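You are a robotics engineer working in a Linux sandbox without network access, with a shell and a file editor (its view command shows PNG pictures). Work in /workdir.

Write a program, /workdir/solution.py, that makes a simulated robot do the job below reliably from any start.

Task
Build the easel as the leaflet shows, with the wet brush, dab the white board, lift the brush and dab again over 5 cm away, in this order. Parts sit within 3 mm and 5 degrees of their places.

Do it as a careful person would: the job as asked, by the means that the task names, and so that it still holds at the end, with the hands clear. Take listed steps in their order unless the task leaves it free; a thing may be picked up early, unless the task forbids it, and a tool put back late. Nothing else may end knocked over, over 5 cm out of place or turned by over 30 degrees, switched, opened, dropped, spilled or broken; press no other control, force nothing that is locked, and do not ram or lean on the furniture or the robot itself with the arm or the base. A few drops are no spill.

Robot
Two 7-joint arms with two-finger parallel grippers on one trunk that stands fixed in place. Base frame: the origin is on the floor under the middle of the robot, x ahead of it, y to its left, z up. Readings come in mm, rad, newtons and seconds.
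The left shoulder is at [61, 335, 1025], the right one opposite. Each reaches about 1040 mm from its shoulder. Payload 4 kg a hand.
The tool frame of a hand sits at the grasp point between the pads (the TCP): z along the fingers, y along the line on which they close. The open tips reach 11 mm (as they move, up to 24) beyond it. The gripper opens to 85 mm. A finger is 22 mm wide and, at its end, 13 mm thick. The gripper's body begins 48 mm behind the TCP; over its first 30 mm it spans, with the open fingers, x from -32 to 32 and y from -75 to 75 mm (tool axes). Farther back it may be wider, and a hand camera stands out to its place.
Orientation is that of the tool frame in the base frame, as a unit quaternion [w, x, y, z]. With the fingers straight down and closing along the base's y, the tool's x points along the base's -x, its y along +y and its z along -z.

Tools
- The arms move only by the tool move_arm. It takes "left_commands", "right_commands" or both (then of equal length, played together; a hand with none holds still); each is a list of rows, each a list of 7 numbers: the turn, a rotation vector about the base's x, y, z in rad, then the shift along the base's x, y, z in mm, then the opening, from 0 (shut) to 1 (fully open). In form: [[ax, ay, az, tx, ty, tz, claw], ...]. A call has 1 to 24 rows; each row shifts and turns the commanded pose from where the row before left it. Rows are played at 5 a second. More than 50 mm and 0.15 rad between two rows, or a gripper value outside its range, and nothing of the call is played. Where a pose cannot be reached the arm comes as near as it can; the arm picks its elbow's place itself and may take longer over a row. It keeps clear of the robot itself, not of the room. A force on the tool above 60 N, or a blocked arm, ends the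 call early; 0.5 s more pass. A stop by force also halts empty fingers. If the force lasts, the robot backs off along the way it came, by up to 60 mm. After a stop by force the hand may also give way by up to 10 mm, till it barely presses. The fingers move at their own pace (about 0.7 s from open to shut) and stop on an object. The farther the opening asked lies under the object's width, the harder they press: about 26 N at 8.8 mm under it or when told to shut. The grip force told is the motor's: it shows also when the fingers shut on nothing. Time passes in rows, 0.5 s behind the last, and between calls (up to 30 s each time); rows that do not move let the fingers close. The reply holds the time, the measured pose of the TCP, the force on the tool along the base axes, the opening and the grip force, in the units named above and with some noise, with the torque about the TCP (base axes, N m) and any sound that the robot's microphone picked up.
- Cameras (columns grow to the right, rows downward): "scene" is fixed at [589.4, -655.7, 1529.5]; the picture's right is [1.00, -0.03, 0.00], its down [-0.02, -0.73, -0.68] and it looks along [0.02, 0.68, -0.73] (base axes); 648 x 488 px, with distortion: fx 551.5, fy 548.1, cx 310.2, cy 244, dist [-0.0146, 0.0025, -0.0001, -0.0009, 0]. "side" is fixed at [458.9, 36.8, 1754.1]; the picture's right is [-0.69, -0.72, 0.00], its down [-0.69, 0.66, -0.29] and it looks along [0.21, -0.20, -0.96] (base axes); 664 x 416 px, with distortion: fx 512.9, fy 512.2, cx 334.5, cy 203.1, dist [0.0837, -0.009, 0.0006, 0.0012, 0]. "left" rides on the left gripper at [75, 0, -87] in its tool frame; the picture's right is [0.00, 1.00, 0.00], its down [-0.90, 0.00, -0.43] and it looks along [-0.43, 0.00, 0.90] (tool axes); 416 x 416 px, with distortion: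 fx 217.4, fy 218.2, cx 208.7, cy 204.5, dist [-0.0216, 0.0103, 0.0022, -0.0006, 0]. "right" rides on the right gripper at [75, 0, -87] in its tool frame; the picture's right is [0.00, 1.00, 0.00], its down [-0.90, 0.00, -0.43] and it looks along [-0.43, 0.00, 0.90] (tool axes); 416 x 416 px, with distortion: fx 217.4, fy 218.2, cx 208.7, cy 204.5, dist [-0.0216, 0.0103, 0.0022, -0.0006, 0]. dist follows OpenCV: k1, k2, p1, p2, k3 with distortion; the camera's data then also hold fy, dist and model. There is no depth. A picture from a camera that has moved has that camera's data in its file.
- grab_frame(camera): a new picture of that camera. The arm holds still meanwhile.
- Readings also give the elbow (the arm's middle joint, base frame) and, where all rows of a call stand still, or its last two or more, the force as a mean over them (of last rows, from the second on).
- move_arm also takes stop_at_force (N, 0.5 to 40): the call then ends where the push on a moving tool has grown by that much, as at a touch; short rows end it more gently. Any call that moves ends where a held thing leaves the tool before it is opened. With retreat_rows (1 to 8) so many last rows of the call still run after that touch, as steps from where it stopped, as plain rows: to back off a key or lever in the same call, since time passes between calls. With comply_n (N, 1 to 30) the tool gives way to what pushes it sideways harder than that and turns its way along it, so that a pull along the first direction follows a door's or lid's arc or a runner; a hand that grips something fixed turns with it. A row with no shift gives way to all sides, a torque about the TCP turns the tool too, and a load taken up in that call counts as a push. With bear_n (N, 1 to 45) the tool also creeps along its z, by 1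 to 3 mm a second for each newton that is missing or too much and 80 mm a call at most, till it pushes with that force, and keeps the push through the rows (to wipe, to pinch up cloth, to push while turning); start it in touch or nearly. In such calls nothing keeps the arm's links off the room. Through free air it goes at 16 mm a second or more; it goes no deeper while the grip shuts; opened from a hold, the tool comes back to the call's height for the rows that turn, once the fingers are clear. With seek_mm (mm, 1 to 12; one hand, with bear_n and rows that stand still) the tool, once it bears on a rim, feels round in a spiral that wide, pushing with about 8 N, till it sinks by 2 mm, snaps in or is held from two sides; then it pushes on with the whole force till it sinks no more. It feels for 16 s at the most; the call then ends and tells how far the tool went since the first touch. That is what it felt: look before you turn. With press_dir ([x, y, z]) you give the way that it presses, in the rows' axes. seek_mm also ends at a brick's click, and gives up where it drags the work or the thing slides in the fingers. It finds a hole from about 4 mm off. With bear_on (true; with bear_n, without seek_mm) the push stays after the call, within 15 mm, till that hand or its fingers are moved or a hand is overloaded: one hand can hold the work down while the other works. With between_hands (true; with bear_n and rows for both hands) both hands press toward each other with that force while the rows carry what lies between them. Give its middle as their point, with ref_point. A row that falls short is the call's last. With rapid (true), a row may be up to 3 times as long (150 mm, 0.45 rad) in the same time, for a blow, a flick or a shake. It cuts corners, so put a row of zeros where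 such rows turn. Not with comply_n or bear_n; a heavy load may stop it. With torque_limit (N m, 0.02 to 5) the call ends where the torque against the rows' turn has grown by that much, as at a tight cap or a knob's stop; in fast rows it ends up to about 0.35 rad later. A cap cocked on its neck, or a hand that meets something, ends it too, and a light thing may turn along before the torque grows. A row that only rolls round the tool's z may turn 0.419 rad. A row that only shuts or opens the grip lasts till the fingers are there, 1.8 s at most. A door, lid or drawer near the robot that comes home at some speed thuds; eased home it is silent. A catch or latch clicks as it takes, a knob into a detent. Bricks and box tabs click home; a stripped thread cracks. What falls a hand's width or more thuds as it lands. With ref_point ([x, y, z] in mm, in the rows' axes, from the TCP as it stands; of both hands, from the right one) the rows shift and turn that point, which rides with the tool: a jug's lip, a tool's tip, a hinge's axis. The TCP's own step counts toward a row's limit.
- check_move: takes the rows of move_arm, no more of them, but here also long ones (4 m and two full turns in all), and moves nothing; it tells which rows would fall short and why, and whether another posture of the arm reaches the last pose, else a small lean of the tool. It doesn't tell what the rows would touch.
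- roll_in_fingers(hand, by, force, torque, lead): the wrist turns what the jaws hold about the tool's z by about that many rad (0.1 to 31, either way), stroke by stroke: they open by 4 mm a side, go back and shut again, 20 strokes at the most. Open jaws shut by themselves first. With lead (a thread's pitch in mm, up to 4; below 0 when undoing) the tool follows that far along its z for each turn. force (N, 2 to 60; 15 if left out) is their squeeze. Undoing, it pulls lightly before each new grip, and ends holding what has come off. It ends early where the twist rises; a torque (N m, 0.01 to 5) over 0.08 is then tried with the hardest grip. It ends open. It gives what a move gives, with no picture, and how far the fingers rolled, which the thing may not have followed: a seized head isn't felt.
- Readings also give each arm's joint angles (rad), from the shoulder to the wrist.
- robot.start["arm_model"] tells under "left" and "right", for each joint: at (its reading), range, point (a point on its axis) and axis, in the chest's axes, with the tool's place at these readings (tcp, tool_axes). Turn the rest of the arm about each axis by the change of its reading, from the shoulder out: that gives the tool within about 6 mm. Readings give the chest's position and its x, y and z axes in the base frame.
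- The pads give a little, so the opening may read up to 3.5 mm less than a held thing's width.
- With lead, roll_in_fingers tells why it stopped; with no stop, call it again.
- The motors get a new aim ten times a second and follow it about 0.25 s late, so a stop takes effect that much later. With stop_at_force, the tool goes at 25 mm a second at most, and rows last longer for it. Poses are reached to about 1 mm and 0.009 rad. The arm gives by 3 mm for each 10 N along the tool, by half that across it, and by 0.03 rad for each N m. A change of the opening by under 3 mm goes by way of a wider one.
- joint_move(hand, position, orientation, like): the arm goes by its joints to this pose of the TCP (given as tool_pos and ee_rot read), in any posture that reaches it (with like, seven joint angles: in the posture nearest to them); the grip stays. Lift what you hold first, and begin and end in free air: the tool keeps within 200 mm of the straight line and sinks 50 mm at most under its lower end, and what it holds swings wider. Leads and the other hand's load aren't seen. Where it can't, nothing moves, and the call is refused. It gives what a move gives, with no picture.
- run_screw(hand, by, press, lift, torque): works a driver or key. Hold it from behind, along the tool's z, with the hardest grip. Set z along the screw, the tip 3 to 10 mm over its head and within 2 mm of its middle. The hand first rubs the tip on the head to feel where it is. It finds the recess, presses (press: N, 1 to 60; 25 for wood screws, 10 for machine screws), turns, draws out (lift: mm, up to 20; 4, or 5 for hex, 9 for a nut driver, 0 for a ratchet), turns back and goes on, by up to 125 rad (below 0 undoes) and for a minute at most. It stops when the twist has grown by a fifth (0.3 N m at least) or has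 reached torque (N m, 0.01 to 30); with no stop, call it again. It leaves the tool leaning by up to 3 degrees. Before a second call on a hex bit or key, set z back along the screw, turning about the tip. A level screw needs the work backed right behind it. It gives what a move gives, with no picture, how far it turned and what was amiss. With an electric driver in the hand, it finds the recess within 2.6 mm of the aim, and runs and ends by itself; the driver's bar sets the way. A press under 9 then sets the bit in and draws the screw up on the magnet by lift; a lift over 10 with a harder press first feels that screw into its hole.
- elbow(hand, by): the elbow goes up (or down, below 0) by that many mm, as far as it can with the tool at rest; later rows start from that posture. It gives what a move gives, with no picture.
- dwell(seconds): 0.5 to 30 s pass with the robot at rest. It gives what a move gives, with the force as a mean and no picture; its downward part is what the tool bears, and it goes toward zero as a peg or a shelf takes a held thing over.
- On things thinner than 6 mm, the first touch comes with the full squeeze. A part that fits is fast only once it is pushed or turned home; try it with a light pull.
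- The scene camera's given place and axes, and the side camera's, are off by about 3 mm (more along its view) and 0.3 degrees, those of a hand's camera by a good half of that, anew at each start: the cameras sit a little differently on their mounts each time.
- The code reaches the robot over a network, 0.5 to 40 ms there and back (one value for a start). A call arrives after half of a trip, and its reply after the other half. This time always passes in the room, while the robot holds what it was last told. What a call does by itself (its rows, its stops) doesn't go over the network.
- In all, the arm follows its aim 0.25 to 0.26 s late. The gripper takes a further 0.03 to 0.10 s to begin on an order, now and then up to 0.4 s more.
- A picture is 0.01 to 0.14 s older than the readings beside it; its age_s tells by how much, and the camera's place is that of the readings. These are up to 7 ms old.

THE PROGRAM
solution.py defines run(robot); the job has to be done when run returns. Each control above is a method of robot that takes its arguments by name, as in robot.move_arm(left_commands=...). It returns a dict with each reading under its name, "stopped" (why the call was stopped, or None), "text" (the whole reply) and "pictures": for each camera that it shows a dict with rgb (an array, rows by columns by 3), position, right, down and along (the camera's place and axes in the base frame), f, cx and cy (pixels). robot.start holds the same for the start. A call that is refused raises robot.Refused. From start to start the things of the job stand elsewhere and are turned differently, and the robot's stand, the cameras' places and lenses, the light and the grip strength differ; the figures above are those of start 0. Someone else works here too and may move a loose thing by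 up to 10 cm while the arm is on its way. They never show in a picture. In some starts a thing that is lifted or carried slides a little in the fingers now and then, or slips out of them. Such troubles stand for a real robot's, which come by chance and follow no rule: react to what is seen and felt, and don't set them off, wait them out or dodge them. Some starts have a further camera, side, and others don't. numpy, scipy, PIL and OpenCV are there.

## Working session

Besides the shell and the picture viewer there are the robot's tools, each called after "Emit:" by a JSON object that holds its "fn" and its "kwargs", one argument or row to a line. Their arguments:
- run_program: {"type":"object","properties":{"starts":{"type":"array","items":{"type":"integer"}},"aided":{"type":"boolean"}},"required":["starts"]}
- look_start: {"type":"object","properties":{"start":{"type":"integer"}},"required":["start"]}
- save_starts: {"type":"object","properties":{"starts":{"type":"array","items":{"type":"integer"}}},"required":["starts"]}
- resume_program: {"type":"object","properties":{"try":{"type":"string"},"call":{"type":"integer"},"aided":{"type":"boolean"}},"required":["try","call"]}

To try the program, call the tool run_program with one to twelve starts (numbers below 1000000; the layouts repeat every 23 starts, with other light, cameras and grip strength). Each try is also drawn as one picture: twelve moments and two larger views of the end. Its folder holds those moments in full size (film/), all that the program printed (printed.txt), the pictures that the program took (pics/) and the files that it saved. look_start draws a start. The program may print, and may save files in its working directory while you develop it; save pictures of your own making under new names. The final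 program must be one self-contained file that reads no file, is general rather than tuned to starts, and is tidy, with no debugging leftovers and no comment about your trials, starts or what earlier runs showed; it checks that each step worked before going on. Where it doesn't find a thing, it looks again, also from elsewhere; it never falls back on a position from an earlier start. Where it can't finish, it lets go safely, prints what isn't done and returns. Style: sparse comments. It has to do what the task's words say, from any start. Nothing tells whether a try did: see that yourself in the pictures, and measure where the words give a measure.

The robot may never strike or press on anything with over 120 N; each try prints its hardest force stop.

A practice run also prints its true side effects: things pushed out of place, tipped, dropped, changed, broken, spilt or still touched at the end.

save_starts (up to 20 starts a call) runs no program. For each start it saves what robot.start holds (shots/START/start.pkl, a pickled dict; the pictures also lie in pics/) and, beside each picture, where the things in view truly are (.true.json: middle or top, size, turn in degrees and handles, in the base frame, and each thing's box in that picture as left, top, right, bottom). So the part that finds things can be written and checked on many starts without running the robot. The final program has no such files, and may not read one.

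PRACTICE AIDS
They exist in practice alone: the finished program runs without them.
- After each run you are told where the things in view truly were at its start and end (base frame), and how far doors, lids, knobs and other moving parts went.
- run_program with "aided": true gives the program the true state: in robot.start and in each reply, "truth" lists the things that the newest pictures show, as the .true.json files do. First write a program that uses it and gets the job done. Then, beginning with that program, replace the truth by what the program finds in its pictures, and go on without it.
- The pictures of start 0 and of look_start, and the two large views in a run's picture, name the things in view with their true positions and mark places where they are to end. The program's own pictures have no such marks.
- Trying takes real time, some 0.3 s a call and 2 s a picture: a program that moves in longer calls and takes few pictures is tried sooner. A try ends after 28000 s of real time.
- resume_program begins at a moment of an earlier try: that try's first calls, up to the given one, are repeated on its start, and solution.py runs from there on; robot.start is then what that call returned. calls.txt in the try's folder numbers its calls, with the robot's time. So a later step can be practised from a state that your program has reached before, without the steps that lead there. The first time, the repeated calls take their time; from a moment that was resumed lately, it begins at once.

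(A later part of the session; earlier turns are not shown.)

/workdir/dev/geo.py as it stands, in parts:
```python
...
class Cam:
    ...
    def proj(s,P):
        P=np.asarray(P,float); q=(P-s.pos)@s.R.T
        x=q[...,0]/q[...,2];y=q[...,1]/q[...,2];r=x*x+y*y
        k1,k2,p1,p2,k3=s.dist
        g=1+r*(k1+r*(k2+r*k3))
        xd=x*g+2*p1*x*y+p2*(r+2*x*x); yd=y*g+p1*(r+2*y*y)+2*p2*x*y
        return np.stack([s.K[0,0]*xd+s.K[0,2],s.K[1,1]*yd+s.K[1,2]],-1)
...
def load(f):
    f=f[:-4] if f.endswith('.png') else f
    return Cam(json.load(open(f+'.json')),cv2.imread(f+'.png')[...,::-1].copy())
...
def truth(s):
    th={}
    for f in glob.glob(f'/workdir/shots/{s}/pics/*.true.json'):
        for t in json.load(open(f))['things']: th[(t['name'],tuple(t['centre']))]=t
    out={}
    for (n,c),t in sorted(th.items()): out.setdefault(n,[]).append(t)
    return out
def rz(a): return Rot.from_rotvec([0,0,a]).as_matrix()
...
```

```bash
cd /workdir; cat src/a_head.py src/b_shapes.py
```

```text
"""Build the easel from the leaflet, then dab its board twice with the wet brush.

Things are found by fitting their shapes to the pictures; every move is tried on a model
of the arms and the table first. Units are mm and rad, and poses are 4 x 4 matrices.
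"""
import itertools

import cv2
import numpy as np
from scipy.spatial import ConvexHull
from scipy.spatial.transform import Rotation

X, Y, Z = np.eye(3)
DEG = np.pi / 180


class Trouble(Exception):
    """A step did not work out."""


# ---------------------------------------------------------------- poses

def unit(v):
    v = np.asarray(v, float)
    return v / np.maximum(np.linalg.norm(v, axis=-1, keepdims=True), 1e-9)


def wrap(angle):
    return (angle + np.pi) % (2 * np.pi) - np.pi


def pose(place=(0, 0, 0), axes=None):
    T = np.eye(4)
    T[:3, 3] = place
    if axes is not None:
        T[:3, :3] = axes
    return T


def shift(*v):
    return pose(np.ravel(v))


def turn(vector, about=(0, 0, 0)):
    R = Rotation.from_rotvec(vector).as_matrix()
    return pose(about - R @ about, R)


def flat(x, y, z, yaw):
    return shift(x, y, z) @ turn(Z * yaw)


def inv(T):
    return np.linalg.inv(T)


def apply(T, points):
    return np.asarray(points, float) @ T[:3, :3].T + T[:3, 3]


def yaw_of(T):
    return np.arctan2(T[1, 0], T[0, 0])


def rotvec(R):
    return Rotation.from_matrix(R.reshape(-1, 3, 3)).as_rotvec().reshape(R.shape[:-1])


def gap(A, B):
    """Turn and shift, along the base's axes, that take A to B."""
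    spin = rotvec(B[..., :3, :3] @ np.swapaxes(A[..., :3, :3], -1, -2))
    return np.concatenate([spin, B[..., :3, 3] - A[..., :3, 3]], -1)


def distance(A, B):
    d = gap(A, B)
    return np.linalg.norm(d[3:]), np.linalg.norm(d[:3])


def line(A, B, step=20.0, swing=0.08):
    d = gap(A, B)
    n = int(max(1, np.ceil(np.linalg.norm(d[3:]) / step), np.ceil(np.linalg.norm(d[:3]) / swing)))
    return [pose(A[:3, 3] + d[3:] * t, turn(d[:3] * t)[:3, :3] @ A[:3, :3])
            for t in np.arange(1, n + 1) / n]


def tool(place, along, closing):
    z = unit(along)
    y = unit(closing - z * np.dot(closing, z))
    return pose(place, np.array([np.cross(y, z), y, z]).T)


def heading(azimuth, dip=0.0):
    return np.array([np.cos(azimuth) * np.cos(dip), np.sin(azimuth) * np.cos(dip), -np.sin(dip)])


# ---------------------------------------------------------------- shapes

def box(x0, x1, y0, y1, z0, z1):
    return np.array(list(itertools.product((x0, x1), (y0, y1), (z0, z1))), float)


def plate(outline, thickness):
    """A convex (y, z) outline, given a thickness along x."""
    return np.array([(x, y, z) for x in (-thickness / 2, thickness / 2) for y, z in outline], float)


def ring(x, y, z, radius, n=12):
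    a = np.arange(n) * 2 * np.pi / n
    return np.c_[x + radius * np.cos(a), y + radius * np.sin(a), np.full(n, z)]


def rod(x0, r0, x1, r1):
    return np.vstack([ring(0, 0, x0, r0), ring(0, 0, x1, r1)])[:, [2, 0, 1]]


def frame(x0, x1, y0, y1, z):
    return np.array([(x0, y0, z), (x1, y0, z), (x1, y1, z), (x0, y1, z)], float)


def along_edge(a, b, spacing=3.0):
    n = max(1, int(np.linalg.norm(b - a) / spacing))
    return [np.r_[a + (b - a) * (i + 0.5) / n, unit(b - a)] for i in range(n)]


class Shape:
    """Convex solids, with loops for the edges that show whatever lies behind them."""

    def __init__(self, solids, loops=(), outlined=True):
        self.corners = np.vstack(solids)
        faces, edges = [], []
        for corners in solids:
            planes = ConvexHull(corners).equations
            planes = planes[np.unique(planes.round(3) + 0.0, axis=0, return_index=True)[1]]
            faces.append(planes)
            on = np.abs(corners @ planes[:, :3].T + planes[:, 3]) < 1e-3
            for i, j in itertools.combinations(range(len(planes)), 2):
                ends = corners[on[:, i] & on[:, j]]
                if len(ends) > 1:
                    a = ends[np.linalg.norm(ends - ends[0], axis=1).argmax()]
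                    b = ends[np.linalg.norm(ends - a, axis=1).argmax()]
                    edges += [np.r_[e, planes[i, :3], planes[j, :3]] for e in along_edge(a, b)]
        most = max(map(len, faces))
        self.planes = np.array([f[np.arange(most) % len(f)] for f in faces])
        edges = np.array(edges)
        cells = np.unique(np.floor(edges[:, :3] / 9), axis=0, return_index=True)[1]
        self.balls = np.c_[edges[cells, :3], np.full(len(cells), 3.0)]
        drawn = [np.r_[e, np.zeros(6)] for loop in loops for a, b in zip(loop, np.roll(loop, -1, 0))
                 for e in along_edge(a, b)]
        self.edges = np.array(drawn + (list(edges) if outlined else []))
        self.centre = (self.corners.min(0) + self.corners.max(0)) / 2
        self.radius = np.linalg.norm(self.corners - self.centre, axis=1).max()

    def clearance(self, points):
        return (points @ self.planes[..., :3].reshape(-1, 3).T + self.planes[..., 3].ravel()).reshape(
            points.shape[:-1] + self.planes.shape[:2]).max(-1).min(-1)

    def depth(self, origin, rays):
        """How many ray lengths from the origin each ray first meets the shape."""
        height = self.planes[..., :3] @ origin + self.planes[..., 3]
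        slope = np.einsum("spk,nk->nsp", self.planes[..., :3], rays) + 1e-12
        t = -height / slope
        enter = np.where(slope < 0, t, -np.inf).max(-1)
        leave = np.where(slope > 0, t, np.inf).min(-1)
        return np.where((enter < leave) & (enter > 0), enter, np.inf).min(-1)


# The foot's front, with the label, and a cheek's hook lie toward their own -y.
FOOT_TOP, SLOT_X, TENON, LEAN = 20.0, 45.0, 12.0, 15 * DEG
SCREWS = list(itertools.product((-66, 66), (-56, 56)))
FOOT = Shape([box(-75, 75, -65, 65, 0, FOOT_TOP)],
             [frame(-75, 75, -65, 65, FOOT_TOP)]
             + [frame(x - 3, x + 3, -24.5, 24.5, FOOT_TOP) for x in (-SLOT_X, SLOT_X)], outlined=False)
CHEEK_POINTS = [(-24, 0), (24, 0), (24, 12), (-24, 12), (-43, 12), (45, 12), (45, 82), (33, 82), (33, 72),
                (27.5, 72), (27.5, 80.5), (26, 82), (5.7, 82), (19.7, 162), (7.6, 162), (-25, 42.2), (-30.7, 43.8),
                (-27, 58.4), (-29.3, 63.8), (-38.9, 63.8), (-12.7, 60.2), (-16.7, 20.2), (32.1, 20.2),
                (-4.1, 64), (37, 64), (37, 26.5)]
CHEEK_PIECES = [(0, 1, 2, 3), (4, 5, 22, 21), (5, 6, 7, 8, 24, 25), (22, 5, 25, 23, 20), (23, 24, 8, 9),
                (23, 9, 10, 11, 12), (20, 23, 12, 13, 14, 15), (4, 21, 20, 15), (4, 15, 16), (4, 16, 17, 18, 19)]
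CHEEK = Shape([plate([CHEEK_POINTS[i] for i in piece], 5) for piece in CHEEK_PIECES])
BAR = Shape([box(-2.5, 2.5, -62, 62, 0, 30)])
BOARD = Shape([box(-2, 2, -76, 76, 0, 203)])
TRAY = Shape([box(-60, 60, -70, 70, 0, 18)], [frame(-60, 60, -70, 70, 18)], outlined=False)
BLOCK = Shape([box(-35, 35, -55, 55, 0, 50)])
BRUSH = Shape([rod(-90, 3, 90, 6)])
REST = Shape([box(-50, 50, -22, 22, 0, 6), box(-50, -40, -16, 16, 0, 30), box(40, 50, -16, 16, 0, 30)])


class Thing:
    def __init__(self, name, shape):
        self.name, self.shape = name, shape
        self.T = None
        self.holder = None

    def at(self, *point):
        return apply(self.T, np.ravel(point))
```

```bash
cd /workdir; cat src/d_arm.py src/e_drive.py; cat dev/geo.py dev/sheet.py dev/spy.py
```

```text
# ---------------------------------------------------------------- arms

LENS = pose((75, 0, -87), np.array([[0, 1, 0], [-0.9026, 0, -0.4305], [-0.4305, 0, 0.9026]]).T)
WRIST_BALLS = np.array([[0, 0, -66, 23], [0, 20, -86, 29], [0, -20, -86, 29], [0, 0, -118, 41],
                        [0, 0, -155, 41], [0, 0, -195, 41], [0, 0, -235, 43], [0, 0, -275, 47],
                        [-44, 10, -92, 17], [-44, -10, -92, 17], [-44, 0, -114, 21],
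                        [50, 0, -117, 13], [82, 0, -101, 24],
                        [60, 0, -158, 26], [60, 26, -158, 26], [60, -26, -158, 26]], float)


def hand_balls(width):
    """The gripper as balls (x, y, z, radius) in the tool frame; the first twelve are the pads."""
    half, tip = width / 2, tip_reach(width)
    pads = [[x, half + 7, tip - z, 7] for z in (6.5, 18, 30) for x in (-5, 5)]
    links = [[0, half + 24, tip - 49, 9], [-7, half + 9, tip - 46, 10], [7, half + 9, tip - 46, 10],
             [-9, half / 2 + 11, -46, 11], [9, half / 2 + 11, -46, 11],
             [0, 69, -44, 12], [0, 67, -64, 12], [0, 63, -84, 14]]
    both = [[x, s * y, z, r] for x, y, z, r in pads + links for s in (1, -1)]
    return np.vstack([both, WRIST_BALLS])


def tip_reach(width):
    return 24 - 13 * (width / 85) ** 2


class Chain:
    """Kinematics of one arm, for many postures at once."""

    def __init__(self, start, side):
        model = start["arm_model"][side]
        chest = pose(start["chest position"], np.array(start["chest axes"]).T)
        self.zero = np.array(model["at"])
        self.low, self.high = np.array(model["range"]).T
        self.points = apply(chest, model["point"])
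        self.axes = unit(np.array(model["axis"]) @ chest[:3, :3].T)
        self.tool = chest @ pose(model["tcp"], Rotation.from_matrix(np.array(model["tool_axes"]).T).as_matrix())
        self.twists = np.zeros((7, 4, 4))
        for twist, axis, point in zip(self.twists, self.axes, self.points):
            twist[:3, :3], twist[:3, 3] = np.cross(np.eye(3), axis), np.cross(point, axis)
        self.shoulder = self.points[1]

    def forward(self, q):
        angle = (q - self.zero)[..., None, None]
        T = np.eye(4) + np.sin(angle) * self.twists + (1 - np.cos(angle)) * (self.twists @ self.twists)
        for i in range(1, 7):
            T[..., i, :, :] = T[..., i - 1, :, :] @ T[..., i, :, :]
        points = (T[..., :3, :3] @ self.points[..., None])[..., 0] + T[..., :3, 3]
        axes = (T[..., :3, :3] @ self.axes[..., None])[..., 0]
        return T[..., 6, :, :] @ self.tool, points, axes

    def jacobian(self, q):
        T, points, axes = self.forward(q)
        J = np.concatenate([axes, np.cross(axes, T[..., None, :3, 3] - points) / 300], -1)
        return T, np.swapaxes(J, -1, -2)

    def step(self, q, goal, pull=0.0, damping=1e-4):
        T, J = self.jacobian(q)
        error = gap(T, goal) / (1, 1, 1, 300, 300, 300)
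        pull = (pull + np.zeros_like(q))[..., None]
        Jt = np.swapaxes(J, -1, -2)
        move = (pull + Jt @ np.linalg.solve(J @ Jt + damping * np.eye(6), error[..., None] - J @ pull))[..., 0]
        move *= np.minimum(1, 0.5 / (np.abs(move).max(-1, keepdims=True) + 1e-9))
        return np.clip(q + move, self.low, self.high), np.linalg.norm(error, axis=-1)

    def strain(self, q):
        """Zero for an easy posture; grows near joint limits, singularities and with a low elbow."""
        room = np.minimum(q - self.low, self.high - q)
        J = self.jacobian(q)[1]
        weakest = np.linalg.svd(J, compute_uv=False)[..., -1]
        elbow = self.forward(q)[1][..., 3, 2] - self.shoulder[2]
        return (np.sum(np.maximum(0, 1 - room / 0.5) ** 2, -1) * 3
                + np.maximum(0, 1 - weakest / 0.25) ** 2 * 3 + np.maximum(0, 1 - elbow / 200) ** 2)

    def solve(self, goals):
        """An elbow-up posture for each goal and its strain, infinite where there is none."""
        goals = np.array(goals)[:, None]
        seeds = [[0, 0.8, 0, 1.2, a, b, c] for a, b in ((0, 0.9), (0, -0.7), (1.3, 1), (-1.3, 1)) for c in (-1.7, 1.7)]
        q = np.tile(seeds, (len(goals), 1, 1))
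        for i in range(36):
            room = np.minimum(q - self.low, self.high - q)
            pull = -0.3 * q * (0, 0, 1, 0, 0.05, 0, 0) - np.sign(q - (self.low + self.high) / 2) * np.maximum(0, 0.4 - room) * 0.3
            q, error = self.step(q, goals, pull * (i < 30), 1e-2 if i < 12 else 1e-4)
        cost = np.where(error < 2e-3, self.strain(q) + 0.1 * np.abs(q[..., 4]) + 0.2 * np.abs(q[..., 2]), np.inf)
        best = cost.argmin(1)
        return q[np.arange(len(q)), best], cost.min(1)

    def follow(self, q, path):
        """Postures that the controller passes on a path, or None if it would fall short."""
        postures = []
        for goal in path:
            before = q
            for _ in range(3):
                q, error = self.step(q, goal)
            room = np.minimum(q - self.low, self.high - q)
            worse = room < np.minimum(before - self.low, self.high - before)
            if error > 3e-3 or np.any(worse & (room < 0.08)) or np.abs(q - before).max() > 0.45:
                return None
            postures.append(q)
        return np.array(postures)

    def balls(self, q, hand):
        T, points, _ = self.forward(q)
        links = [points[..., a, :] + (points[..., b, :] - points[..., a, :]) * t
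                 for a, b, ts in ((1, 3, (0.3, 0.5, 0.7, 0.85)), (3, 5, np.linspace(0, 1, 7))) for t in ts]
        centres = np.concatenate([hand[:, :3] @ np.swapaxes(T[..., :3, :3], -1, -2) + T[..., None, :3, 3],
                                  np.stack(links, -2)], -2)
        return centres, np.r_[hand[:, 3], np.full(len(links), 56.0)]


class Arm:
    def __init__(self, robot, side, world):
        self.robot, self.side, self.world = robot, side, world
        self.chain = Chain(robot.start, side)
        self.other = self.load = self.grip = None
        self.opening = 85.0
        self.read(robot.start)

    def read(self, reply):
        get = lambda name: reply[f"{self.side}_{name}"]
        self.T = pose(get("tool_pos"), Rotation.from_quat(np.roll(get("ee_rot"), -1)).as_matrix())
        self.q, self.force, self.width = np.array(get("joint angles")), np.array(get("force")), get("gripper_width")
        if self.load:
            self.load.T = self.T @ self.grip

    def call(self, name, **arguments):
        reply = getattr(self.robot, name)(**arguments)
        self.read(reply)
        self.other.read(reply)
        return reply

    def rows(self, path, start=None):
        poses = np.array([self.T if start is None else start] + list(path))
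        return np.c_[gap(poses[:-1], poses[1:]), np.full(len(path), self.opening / 85)].tolist()

    def play(self, path, settle=1, **options):
        """Run through the poses; returns why the arm stopped early, if it did."""
        rows = self.rows(list(path) + [path[-1]] * settle)
        for i in range(0, len(rows), 24):
            reply = self.call("move_arm", **{f"{self.side}_commands": rows[i:i + 24]}, **options)
            if reply["stopped"]:
                return reply["stopped"]
        return None

    def move(self, goal, step=20.0, **options):
        return self.play(line(self.T, goal, step), **options)

    def set_opening(self, width):
        self.opening = width
        self.play([self.T], settle=0)

    def balls(self, q=None, width=None, load=None):
        hand = hand_balls(self.opening if width is None else width)
        shape, grip = load or ((self.load.shape, self.grip) if self.load else (None, None))
        if shape:
            hand = np.vstack([hand, np.c_[apply(grip, shape.balls[:, :3]), shape.balls[:, 3]]])
        return self.chain.balls(self.q if q is None else q, hand)

    def clearance(self, q, width=None, load=None, ignore=(), low=False):
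        """The least distance from the arm to the room and to the other arm, for each posture."""
        centres, radii = self.balls(q, width, load)
        room = self.world.clearance(centres, (*ignore, self.load), low) - radii
        theirs, sizes = self.other.balls()
        apart = np.linalg.norm(centres[..., None, :] - theirs, axis=-1) - sizes
        return np.minimum(room, apart.min(-1) - radii - 15).min(-1)

    def routes(self, goal, q_goal):
        yield line(self.T, goal, 35, 0.12)
        for rise in (0, 60, 130, 210):
            for back in (0, 0.6, 1.2) if rise else (0,):
                top = max(self.T[2, 3], goal[2, 3]) + rise
                ends = [shift(Z * (top - T[2, 3]) * (rise > 0) - back * rise * X) @ T for T in (self.T, goal)]
                up, down = line(self.T, ends[0], 35), line(goal, ends[1], 35)
                qa, qb = self.chain.follow(self.q, up), self.chain.follow(q_goal, down)
                if qa is None or qb is None:
                    continue
                sweep = self.chain.forward(np.linspace(qa[-1], qb[-1], 240))[0]
                steps = gap(sweep[:-1], sweep[1:])
                length = np.cumsum(np.maximum(np.linalg.norm(steps[:, 3:], axis=1) / 32, np.linalg.norm(steps[:, :3], axis=1) / 0.11))
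                picks = np.searchsorted(length, np.linspace(0, length[-1], int(length[-1]) + 2)[1:-1])
                yield up + list(sweep[1:][picks]) + down[::-1] + [goal]

    def route(self, goal, q_goal, margin=12):
        """A free path to the goal and the posture at its end, or None."""
        here, there = self.clearance(np.array([self.q, q_goal]))
        best = None
        for path in self.routes(goal, q_goal):
            q = self.chain.follow(self.q, path)
            if q is None:
                continue
            places = np.array(path)[:, :3, 3]
            need = np.minimum(margin, np.minimum(
                here - 2 + 0.1 * np.linalg.norm(places - self.T[:3, 3], axis=1),
                there - 2 + 0.1 * np.linalg.norm(places - goal[:3, 3], axis=1)))
            if np.any(self.clearance(q) < need):
                continue
            excess = float(self.chain.strain(q[-1]) - self.chain.strain(q_goal))
            if best is None or excess < best[0]:
                best = excess, path, q[-1]
            if excess < 0.25:
                break
        return best and best[1:]

    def raise_elbow(self):
        q = self.chain.solve([self.T])[0][0]
        height = self.chain.forward(np.array([self.q, q]))[1][:, 3, 2]
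        if height[1] - height[0] > 30 and self.clearance(self.q) > 15:
            self.call("elbow", hand=self.side, by=float(height[1] - height[0]))

    def travel(self, goals, costs=0.0, margin=12, check=None):
        """Go to the easiest of the goals that can be reached (and passes the check); returns its index."""
        self.raise_elbow()
        q, strain = self.chain.solve(goals)
        total = strain + costs
        tried = 0
        for i in np.argsort(total):
            if not total[i] < 50 or tried > 12:
                break
            if self.clearance(q[i]) < margin or (check and not check(i, q[i])):
                continue
            tried += 1
            found = self.route(goals[i], q[i], margin)
            if found and (not check or check(i, found[1])):
                stopped = self.play(found[0])
                if not stopped and distance(self.T, goals[i])[0] > 4:
                    stopped = self.move(goals[i])
                if stopped or distance(self.T, goals[i])[0] > 6:
                    raise Trouble(f"the {self.side} arm was held up on its way")
                return i
        raise Trouble(f"the {self.side} arm finds no way")


def viewpoint(target, reach, azimuth, dip, roll=0.0, above=0.3):
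    """The tool pose from which the hand camera sees the target clear of the fingers."""
    along = heading(azimuth, dip)
    right = heading(azimuth - np.pi / 2)
    camera = pose(target - along * reach, np.array([right, np.cross(along, right), along]).T)
    return camera @ turn(Z * roll) @ turn(-X * above) @ inv(LENS)

import numpy as np, cv2, json, pickle, glob
from scipy.spatial.transform import Rotation as Rot
class Cam:
    def __init__(s,p,rgb=None):
        s.pos=np.array(p['position'],float)
        R=np.array([p['right'],p['down'],p['along']],float)
        u,_,v=np.linalg.svd(R); s.R=u@v
        s.K=np.array([[p['f'],0,p['cx']],[0,p.get('fy',p['f']),p['cy']],[0,0,1.]])
        s.dist=np.array(p.get('dist',[0]*5),float)
        s.rgb=p.get('rgb') if rgb is None else rgb
    def proj(s,P):
        P=np.asarray(P,float); q=(P-s.pos)@s.R.T
        x=q[...,0]/q[...,2];y=q[...,1]/q[...,2];r=x*x+y*y
        k1,k2,p1,p2,k3=s.dist
        g=1+r*(k1+r*(k2+r*k3))
        xd=x*g+2*p1*x*y+p2*(r+2*x*x); yd=y*g+p1*(r+2*y*y)+2*p2*x*y
        return np.stack([s.K[0,0]*xd+s.K[0,2],s.K[1,1]*yd+s.K[1,2]],-1)
    def ray(s,uv):
        uv=np.asarray(uv,float); n=cv2.undistortPoints(uv.reshape(-1,1,2),s.K,s.dist).reshape(-1,2)
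        d=np.c_[n,np.ones(len(n))]@s.R
        return (d/np.linalg.norm(d,axis=1)[:,None]).reshape(uv.shape[:-1]+(3,))
    def onz(s,uv,z):
        d=s.ray(uv); return s.pos+d*((z-s.pos[2])/d[...,2])[...,None]
    def rect(s,o,ex,ey,xr,yr,res):
        xs=np.arange(xr[0],xr[1],res);ys=np.arange(yr[1],yr[0],-res)
        P=np.asarray(o)+xs[None,:,None]*np.asarray(ex)+ys[:,None,None]*np.asarray(ey)
        uv=s.proj(P).astype(np.float32)
        return cv2.remap(s.rgb,uv[...,0],uv[...,1],cv2.INTER_CUBIC)
def load(f):
    f=f[:-4] if f.endswith('.png') else f
    return Cam(json.load(open(f+'.json')),cv2.imread(f+'.png')[...,::-1].copy())
def tri(obs):
    A=np.zeros((3,3));b=np.zeros(3)
    for c,uv in obs:
        d=c.ray(uv);M=np.eye(3)-np.outer(d,d);A+=M;b+=M@c.pos
    return np.linalg.solve(A,b)
def truth(s):
    th={}
    for f in glob.glob(f'/workdir/shots/{s}/pics/*.true.json'):
        for t in json.load(open(f))['things']: th[(t['name'],tuple(t['centre']))]=t
    out={}
    for (n,c),t in sorted(th.items()): out.setdefault(n,[]).append(t)
    return out
def rz(a): return Rot.from_rotvec([0,0,a]).as_matrix()
def grid(im,xr,yr,res,step=10):
    im=im.copy();ov=im.copy()
    for x in np.arange(np.ceil(xr[0]/step)*step,xr[1],step):
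        u=int(round((x-xr[0])/res));cv2.line(ov,(u,0),(u,im.shape[0]),(255,0,0),1);cv2.putText(im,str(int(x)),(u+1,im.shape[0]-4),0,0.35,(255,0,0),1,cv2.LINE_AA)
    for y in np.arange(np.ceil(yr[0]/step)*step,yr[1],step):
        v=int(round((yr[1]-y)/res));cv2.line(ov,(0,v),(im.shape[1],v),(255,0,0),1);cv2.putText(im,str(int(y)),(1,v-1),0,0.35,(255,0,0),1,cv2.LINE_AA)
    return cv2.addWeighted(im,.8,ov,.2,0)
def show(c,o,ex,ey,xr,yr,res,step=10):
    return grid(c.rect(o,ex,ey,xr,yr,res),xr,yr,res,step)[...,::-1].copy()
import sys,cv2,numpy as np
def sheet(files,out,cols=3,scale=1.0,labels=None):
    ims=[cv2.imread(f) if isinstance(f,str) else f for f in files]
    ims=[cv2.resize(i,None,fx=scale,fy=scale,interpolation=cv2.INTER_CUBIC if scale>1 else cv2.INTER_AREA) for i in ims]
    h=max(i.shape[0] for i in ims);w=max(i.shape[1] for i in ims)
    rows=(len(ims)+cols-1)//cols
    S=np.zeros((rows*h,cols*w,3),np.uint8)
    for k,i in enumerate(ims):
        S[k//cols*h:k//cols*h+i.shape[0],k%cols*w:k%cols*w+i.shape[1]]=i
        l=labels[k] if labels else (files[k][-22:] if isinstance(files[k],str) else str(k))
        cv2.putText(S,l,(k%cols*w+3,k//cols*h+14),0,0.45,(0,0,255),1,cv2.LINE_AA)
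    cv2.imwrite(out,S)
if __name__=='__main__':
    sheet(sys.argv[4:],sys.argv[1],int(sys.argv[2]),float(sys.argv[3]))

import pickle as _pk, time as _time
class Spy:
    def __init__(s,r): s.r=r;s.start=r.start;s.Refused=r.Refused;s.log=[('start',{},r.start)]
    def __getattr__(s,n):
        def f(**k):
            r=getattr(s.r,n)(**k);s.log.append((n,k,r));return r
        return f
    def save(s): _pk.dump(s.log,open('log.pkl','wb'))
np.set_printoptions(precision=2,suppress=True,linewidth=200)
```

```bash
cd /workdir; ls runs/011_start0 runs/011_start0/pics; python dev/sheet.py out/a.png 5 0.9 $(ls runs/011_start0/pics/*_left.png runs/011_start0/pics/*_right.png)
```

```text
runs/011_start0:
calls.txt
film
film.png
log.pkl
pics
printed.txt
solution.py

runs/011_start0/pics:
000_left.json
000_left.png
000_right.json
000_right.png
000_scene.json
000_scene.png
000_side.json
000_side.png
008_right.json
008_right.png
012_right.json
012_right.png
017_right.json
017_right.png
022_right.json
022_right.png
025_right.json
025_right.png
032_right.json
032_right.png
036_right.json
036_right.png
044_right.json
044_right.png
049_right.json
049_right.png
053_right.json
053_right.png
059_right.json
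059_right.png
063_left.json
063_left.png
065_left.json
065_left.png
067_left.json
067_left.png
070_left.json
070_left.png
072_left.json
072_left.png
078_left.json
078_left.png
081_left.json
081_left.png
087_left.json
087_left.png
091_left.json
091_left.png
096_scene.json
096_scene.png
```

View /workdir/out/a.png

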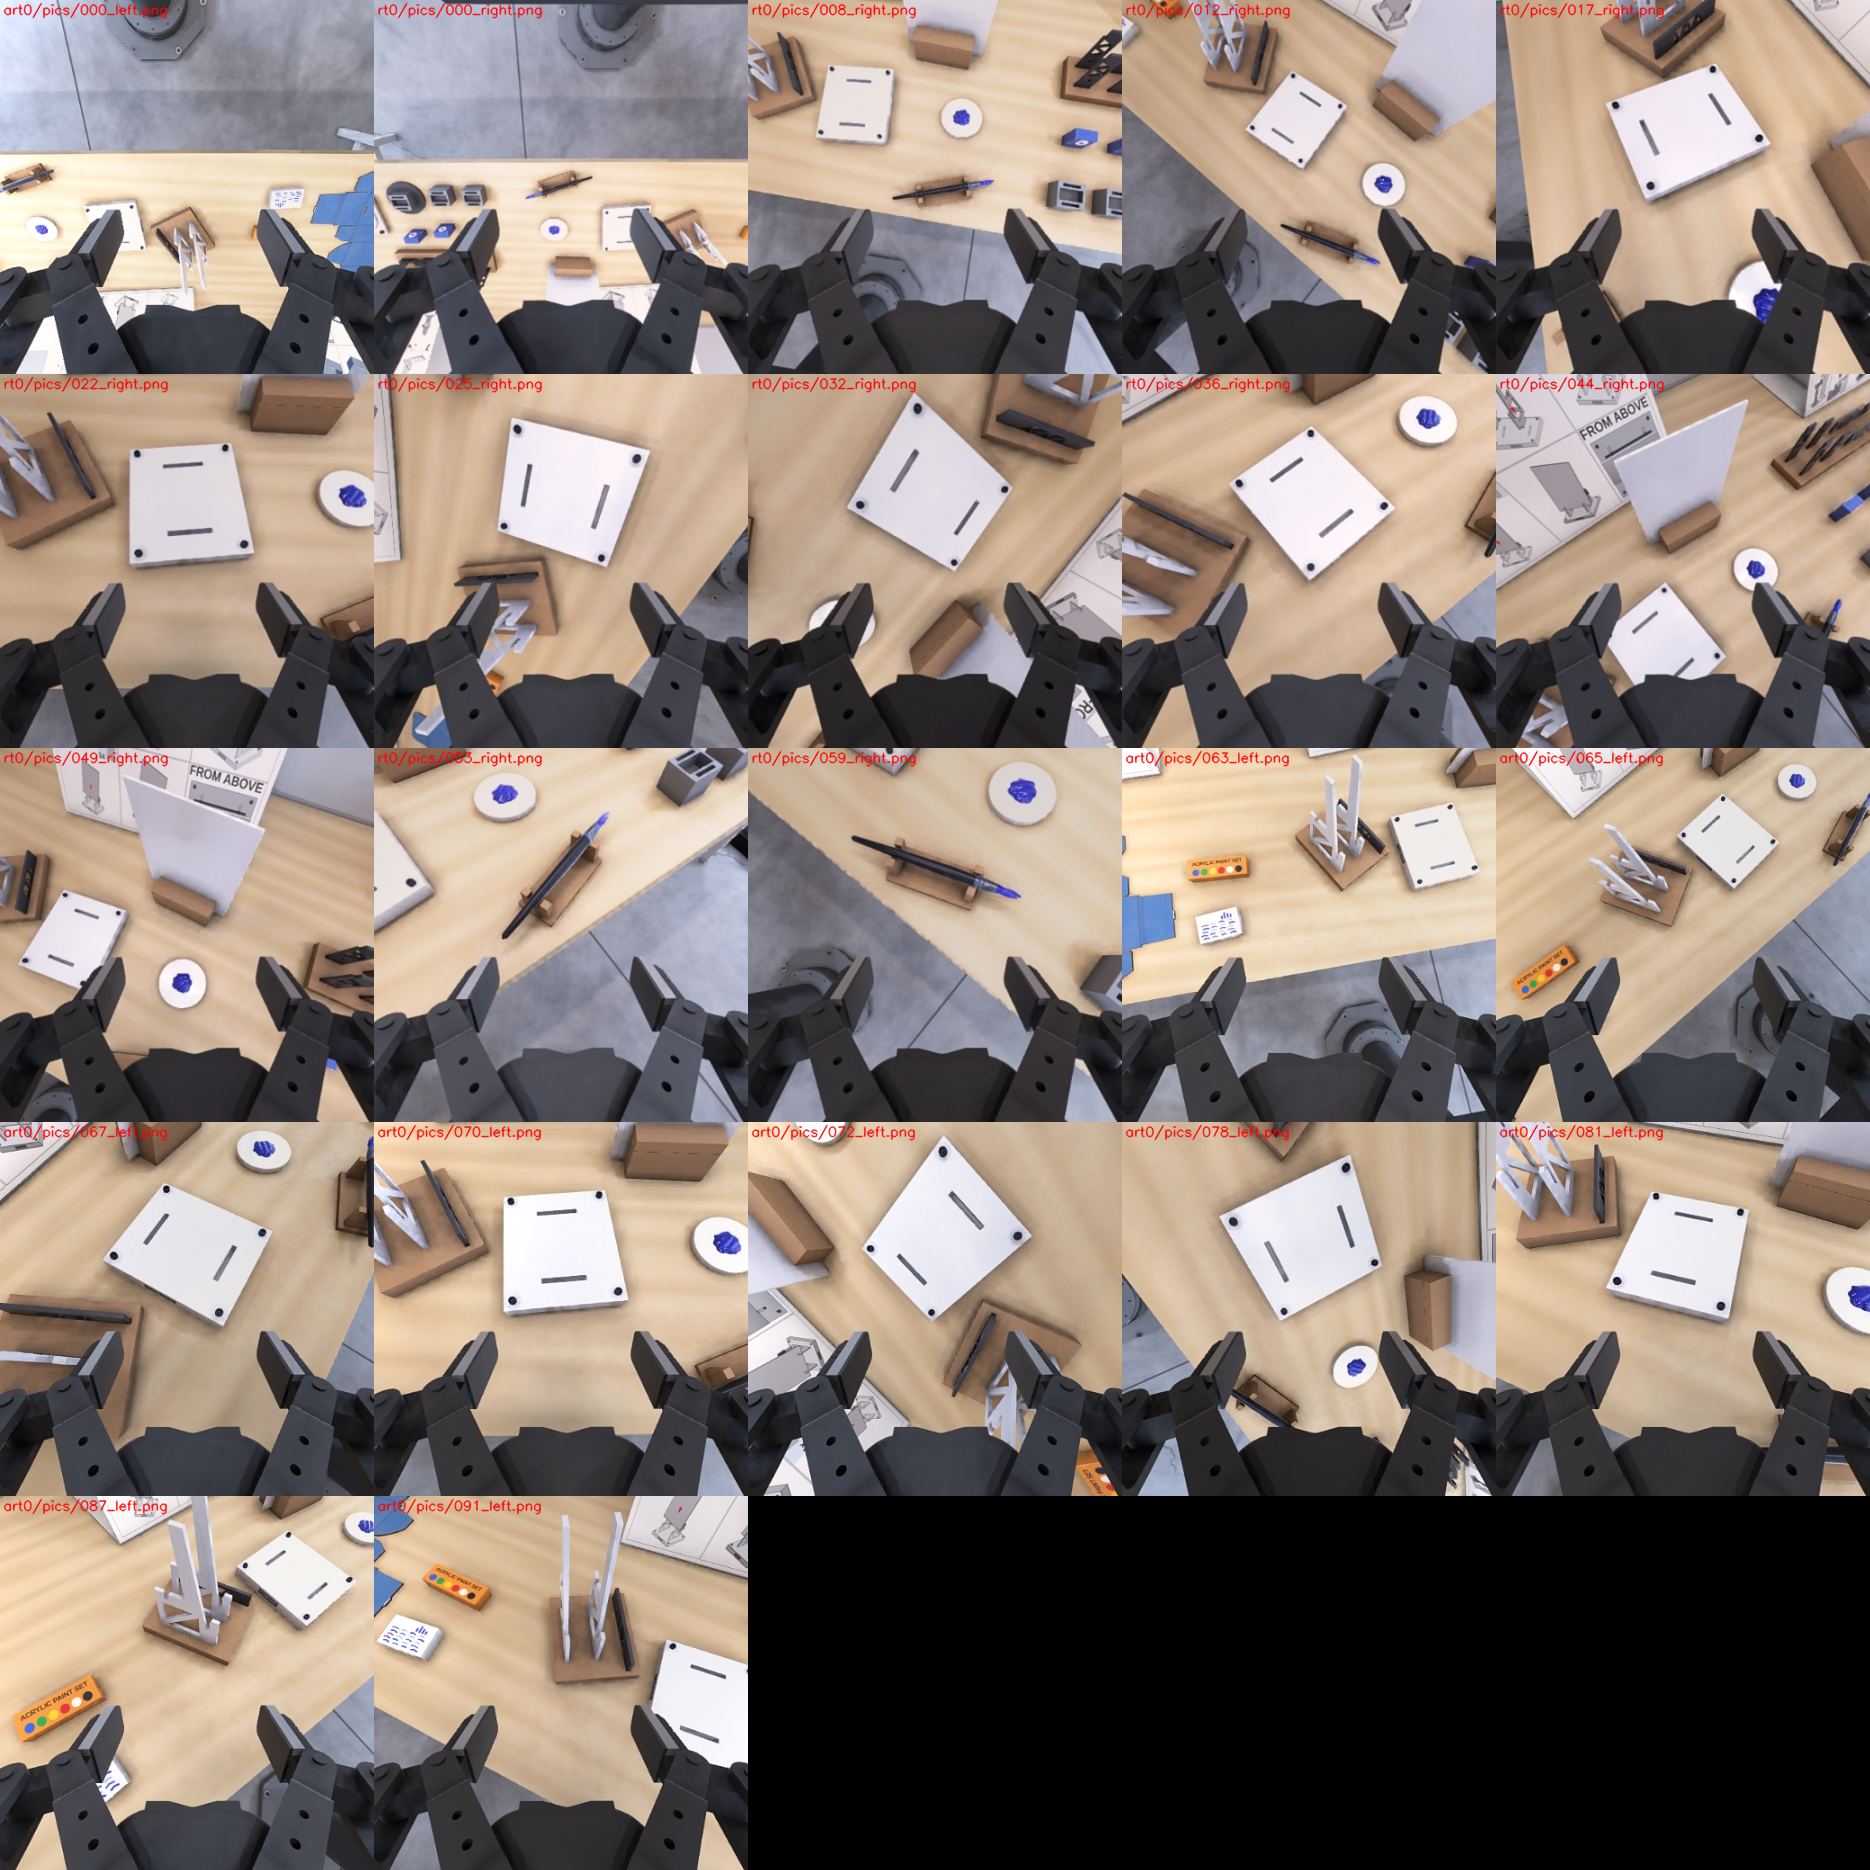

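View /workdir/start0/pics/000_scene.png

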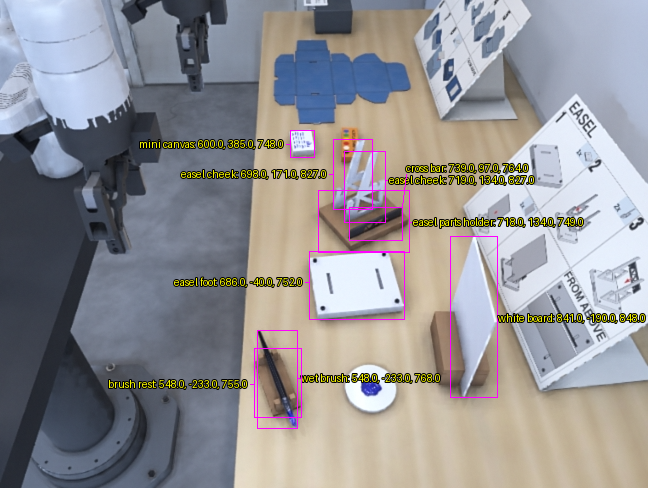

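```bash
cd /workdir; cat > /tmp/t.py <<'E'
import sys;sys.path.insert(0,'dev')
from geo import *
import os
np.set_printoptions(precision=2,suppress=True,linewidth=200)
log=pickle.load(open('runs/011_start0/log.pkl','rb'))
p=log[8][2]['pictures']['right'];print({k:v for k,v in p.items() if k!='rgb'})
print([k for k in log[7][2]], log[7][2]['pictures'].keys())
def col(c,P):
    uv=c.proj(np.array(P,float)).round().astype(int);h,w=c.rgb.shape[:2]
    ok=(uv[:,0]>0)&(uv[:,0]<w)&(uv[:,1]>0)&(uv[:,1]<h)
    return np.median(c.rgb[uv[ok,1],uv[ok,0]],0) if ok.any() else np.full(3,np.nan)
for s in range(0,40,2):
    T=truth(s)
    for n in ('scene','side'):
        f=f'shots/{s}/pics/000_{n}.png'
        if not os.path.exists(f): continue
        c=load(f)
        tb=col(c,[(x,y,740) for x in range(550,900,10) for y in range(-350,350,10)])
        def loc(name,pts):
            if name not in T: return np.full(3,np.nan)
            t=T[name][0];return col(c,np.array(pts)@rz(np.radians(t['yaw'])).T+np.r_[t['centre'][:2],0])/tb
        print(s,n[:2],tb,'foot',loc('easel foot',[(x,y,760) for x in(-20,0,20) for y in (-40,0,40)]),'tray',loc('easel parts holder',[(x,y,758) for x in(-52,-20,20,54) for y in (-60,60)]),'board',loc('white board',[(x,0,z) for x in(-40,0,40) for z in (850,900)]),'brush',loc('wet brush',[(x,0,768) for x in range(-40,30,5)]),loc('wet brush',[(x,0,768) for x in range(75,86,2)]))
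E
python /tmp/t.py
```

```text
Traceback (most recent call last):
  File "/tmp/t.py", line 6, in <module>
    p=log[8][2]['pictures']['right'];print({k:v for k,v in p.items() if k!='rgb'})
      ~~~~~~~~~~~~~~~~~~~~~^^^^^^^^^
KeyError: 'right'
```

```bash
cd /workdir; sed -i "s/p=log\[8\]\[2\]\['pictures'\]\['right'\]/p=[e for e in log if e[0]=='grab_frame'][0][2]['pictures']['right']/; s/^print(\[k for k in log\[7\].*/print([(e[0],list(e[2]['pictures'])) for e in log[:10]])/" /tmp/t.py; python /tmp/t.py
```

```text
{'position': array([ 512.8, -228. , 1100.8]), 'right': array([ 0.17, -0.99, -0.01]), 'down': array([-0.98, -0.17, -0.14]), 'along': array([ 0.13,  0.03, -0.99]), 'f': 217.4, 'cx': 208.7, 'cy': 204.5, 'fy': 218.2, 'dist': array([-0.02,  0.01,  0.  , -0.  ,  0.  ]), 'model': 'radial', 'age_s': 0.108}
[('start', ['scene', 'right', 'left', 'side']), ('move_arm', []), ('move_arm', []), ('move_arm', []), ('move_arm', []), ('move_arm', []), ('grab_frame', ['right']), ('elbow', []), ('move_arm', []), ('grab_frame', ['right'])]
0 sc [195. 180. 157.] foot [1.2  1.35 1.62] tray [0.78 0.69 0.67] board [1.01 1.15 1.48] brush [0.2  0.21 0.29] [0.62 0.64 1.01]
0 si [229. 203. 169.] foot [1.11 1.26 1.51] tray [0.74 0.65 0.62] board [1.   1.14 1.47] brush [0.17 0.16 0.23] [0.41 0.41 0.96]
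2 sc [189. 180. 157.] foot [1.16 1.26 1.46] tray [nan nan nan] board [0.73 0.77 0.86] brush [0.13 0.14 0.22] [0.66 0.68 1.06]
2 si [161. 156. 139.] foot [1.03 1.12 1.32] tray [nan nan nan] board [0.98 1.11 1.4 ] brush [0.26 0.29 0.41] [0.64 0.69 1.1 ]
4 sc [202. 184. 160.] foot [1.15 1.29 1.54] tray [nan nan nan] board [0.93 1.06 1.38] brush [0.48 0.45 0.47] [0.98 0.99 1.16]
4 si [222.  207.  189.5] foot [1.14 1.23 1.35] tray [nan nan nan] board [0.91 1.03 1.29] brush [0.19 0.19 0.27] [0.52 0.55 1.06]
6 sc [212. 196. 169.] foot [1.2  1.3  1.51] tray [nan nan nan] board [1.01 1.14 1.44] brush [0.22 0.25 0.36] [0.41 0.43 1.19]
6 si [195. 173. 148.] foot [1.22 1.37 1.66] tray [nan nan nan] board [1.02 1.15 1.45] brush [0.19 0.19 0.27] [0.67 0.75 0.91]
8 sc [194. 175. 148.] foot [1.19 1.34 1.65] tray [0.66 0.59 0.56] board [0.86 0.95 1.2 ] brush [0.19 0.22 0.32] [0.68 0.71 1.11]
8 si [184. 168. 144.] foot [1.19 1.33 1.61] tray [0.73 0.65 0.6 ] board [0.82 0.91 1.14] brush [0.21 0.22 0.28] [0.51 0.55 1.3 ]
10 sc [190.  179.5 156. ] foot [1.22 1.37 1.63] tray [0.67 0.58 0.6 ] board [0.9  1.02 1.28] brush [0.29 0.36 0.52] [0.56 0.67 1.38]
10 si [170. 154. 129.] foot [1.23 1.37 1.67] tray [0.66 0.57 0.52] board [0.91 1.02 1.31] brush [0.14 0.14 0.2 ] [0.66 0.69 1.21]
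12 sc [173. 162. 138.] foot [1.18 1.33 1.67] tray [0.62 0.57 0.55] board [1.24 1.4  1.74] brush [0.21 0.24 0.36] [0.27 0.3  1.14]
12 si [198. 181. 154.] foot [1.16 1.3  1.6 ] tray [0.67 0.6  0.56] board [1.22 1.36 1.66] brush [0.18 0.21 0.31] [0.48 0.53 1.17]
14 sc [177. 180. 161.] foot [1.16 1.3  1.58] tray [0.69 0.62 0.59] board [0.92 1.05 1.35] brush [0.29 0.32 0.43] [0.36 0.39 1.12]
14 si [222. 209. 186.] foot [1.15 1.22 1.37] tray [0.74 0.64 0.58] board [0.95 1.06 1.33] brush [0.19 0.21 0.29] [0.34 0.36 0.44]
16 sc [214. 212. 191.] foot [1.14 1.2  1.34] tray [0.68 0.6  0.57] board [1.14 1.2  1.34] brush [0.62 0.55 0.53] [1.   1.   1.03]
16 si [208. 192. 165.] foot [1.17 1.29 1.52] tray [0.69 0.61 0.57] board [1.17 1.29 1.54] brush [0.2  0.22 0.3 ] [0.38 0.42 1.13]
18 sc [189. 175. 144.] foot [1.15 1.29 1.62] tray [0.66 0.58 0.57] board [0.84 0.93 1.18] brush [0.13 0.15 0.24] [0.63 0.64 0.99]
18 si [227. 208. 171.] foot [1.12 1.23 1.49] tray [0.74 0.65 0.61] board [0.81 0.89 1.12] brush [0.3  0.32 0.42] [0.34 0.35 0.9 ]
20 sc [169. 158. 142.] foot [1.22 1.39 1.7 ] tray [0.75 0.66 0.59] board [1.   1.12 1.37] brush [0.31 0.37 0.51] [0.6  0.66 1.37]
20 si [193. 180. 160.] foot [1.19 1.31 1.51] tray [0.72 0.63 0.58] board [0.97 1.08 1.32] brush [0.28 0.3  0.4 ] [0.49 0.55 1.46]
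22 sc [181. 160. 132.] foot [1.19 1.39 1.77] tray [0.7  0.62 0.55] board [0.85 0.94 1.22] brush [0.67 0.78 1.02] [1.02 1.1  1.4 ]
22 si [215. 200. 173.] foot [1.16 1.27 1.47] tray [0.71 0.62 0.58] board [0.85 0.95 1.21] brush [0.19 0.21 0.31] [0.32 0.36 1.23]
24 sc [212. 193. 166.] foot [1.16 1.31 1.54] tray [nan nan nan] board [0.93 1.05 1.37] brush [0.22 0.28 0.44] [0.75 0.81 1.17]
24 si [231. 183. 148.] foot [1.1  1.28 1.54] tray [nan nan nan] board [0.9  1.02 1.31] brush [0.16 0.15 0.22] [0.27 0.24 0.66]
26 sc [181. 163. 141.] foot [1.18 1.36 1.7 ] tray [nan nan nan] board [0.82 0.92 1.14] brush [0.29 0.29 0.37] [1.1  1.13 1.21]
26 si [205. 184. 159.] foot [1.14 1.27 1.49] tray [nan nan nan] board [0.85 0.94 1.14] brush [0.19 0.19 0.25] [0.23 0.25 0.32]
28 sc [197. 184. 162.] foot [1.18 1.31 1.54] tray [0.74 0.68 0.63] board [1.   1.12 1.4 ] brush [0.21 0.23 0.35] [0.3  0.32 1.  ]
28 si [202. 191. 170.] foot [1.2  1.32 1.5 ] tray [0.8  0.7  0.64] board [0.98 1.1  1.39] brush [0.32 0.34 0.44] [0.19 0.22 0.28]
30 sc [178. 157. 134.] foot [1.27 1.45 1.81] tray [0.74 0.66 0.6 ] board [0.84 0.93 1.16] brush [0.46 0.54 0.72] [0.82 0.94 1.41]
30 si [204. 186. 158.] foot [1.21 1.35 1.6 ] tray [0.73 0.65 0.6 ] board [0.84 0.92 1.13] brush [0.45 0.51 0.64] [0.62 0.71 0.9 ]
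32 sc [188. 170. 141.] foot [1.17 1.34 1.67] tray [0.74 0.66 0.65] board [0.91 1.06 1.44] brush [0.22 0.29 0.46] [0.7  0.73 1.08]
32 si [192. 168. 139.] foot [1.18 1.33 1.68] tray [0.72 0.63 0.59] board [0.87 1.01 1.36] brush [0.24 0.27 0.4 ] [0.42 0.48 1.22]
34 sc [147. 131. 113.] foot [1.23 1.43 1.8 ] tray [nan nan nan] board [0.83 0.94 1.2 ] brush [0.29 0.3  0.38] [0.63 0.67 0.88]
34 si [213. 191. 166.] foot [1.14 1.27 1.5 ] tray [nan nan nan] board [0.84 0.93 1.17] brush [0.28 0.31 0.42] [0.21 0.21 0.3 ]
36 sc [184. 183. 168.] foot [1.17 1.29 1.48] tray [0.72 0.65 0.63] board [1.01 1.13 1.39] brush [0.17 0.2  0.3 ] [0.29 0.34 1.1 ]
36 si [193. 175. 151.] foot [1.22 1.36 1.62] tray [0.68 0.6  0.56] board [0.99 1.12 1.41] brush [0.27 0.3  0.4 ] [0.42 0.47 1.3 ]
38 sc [205. 197. 173.] foot [1.23 1.29 1.47] tray [0.82 0.7  0.65] board [1.   1.11 1.4 ] brush [0.32 0.29 0.33] [0.83 0.8  0.86]
38 si [194. 181. 162.] foot [1.21 1.37 1.57] tray [0.71 0.67 0.65] board [0.99 1.14 1.45] brush [0.38 0.37 0.4 ] [0.89 0.9  0.99]
```

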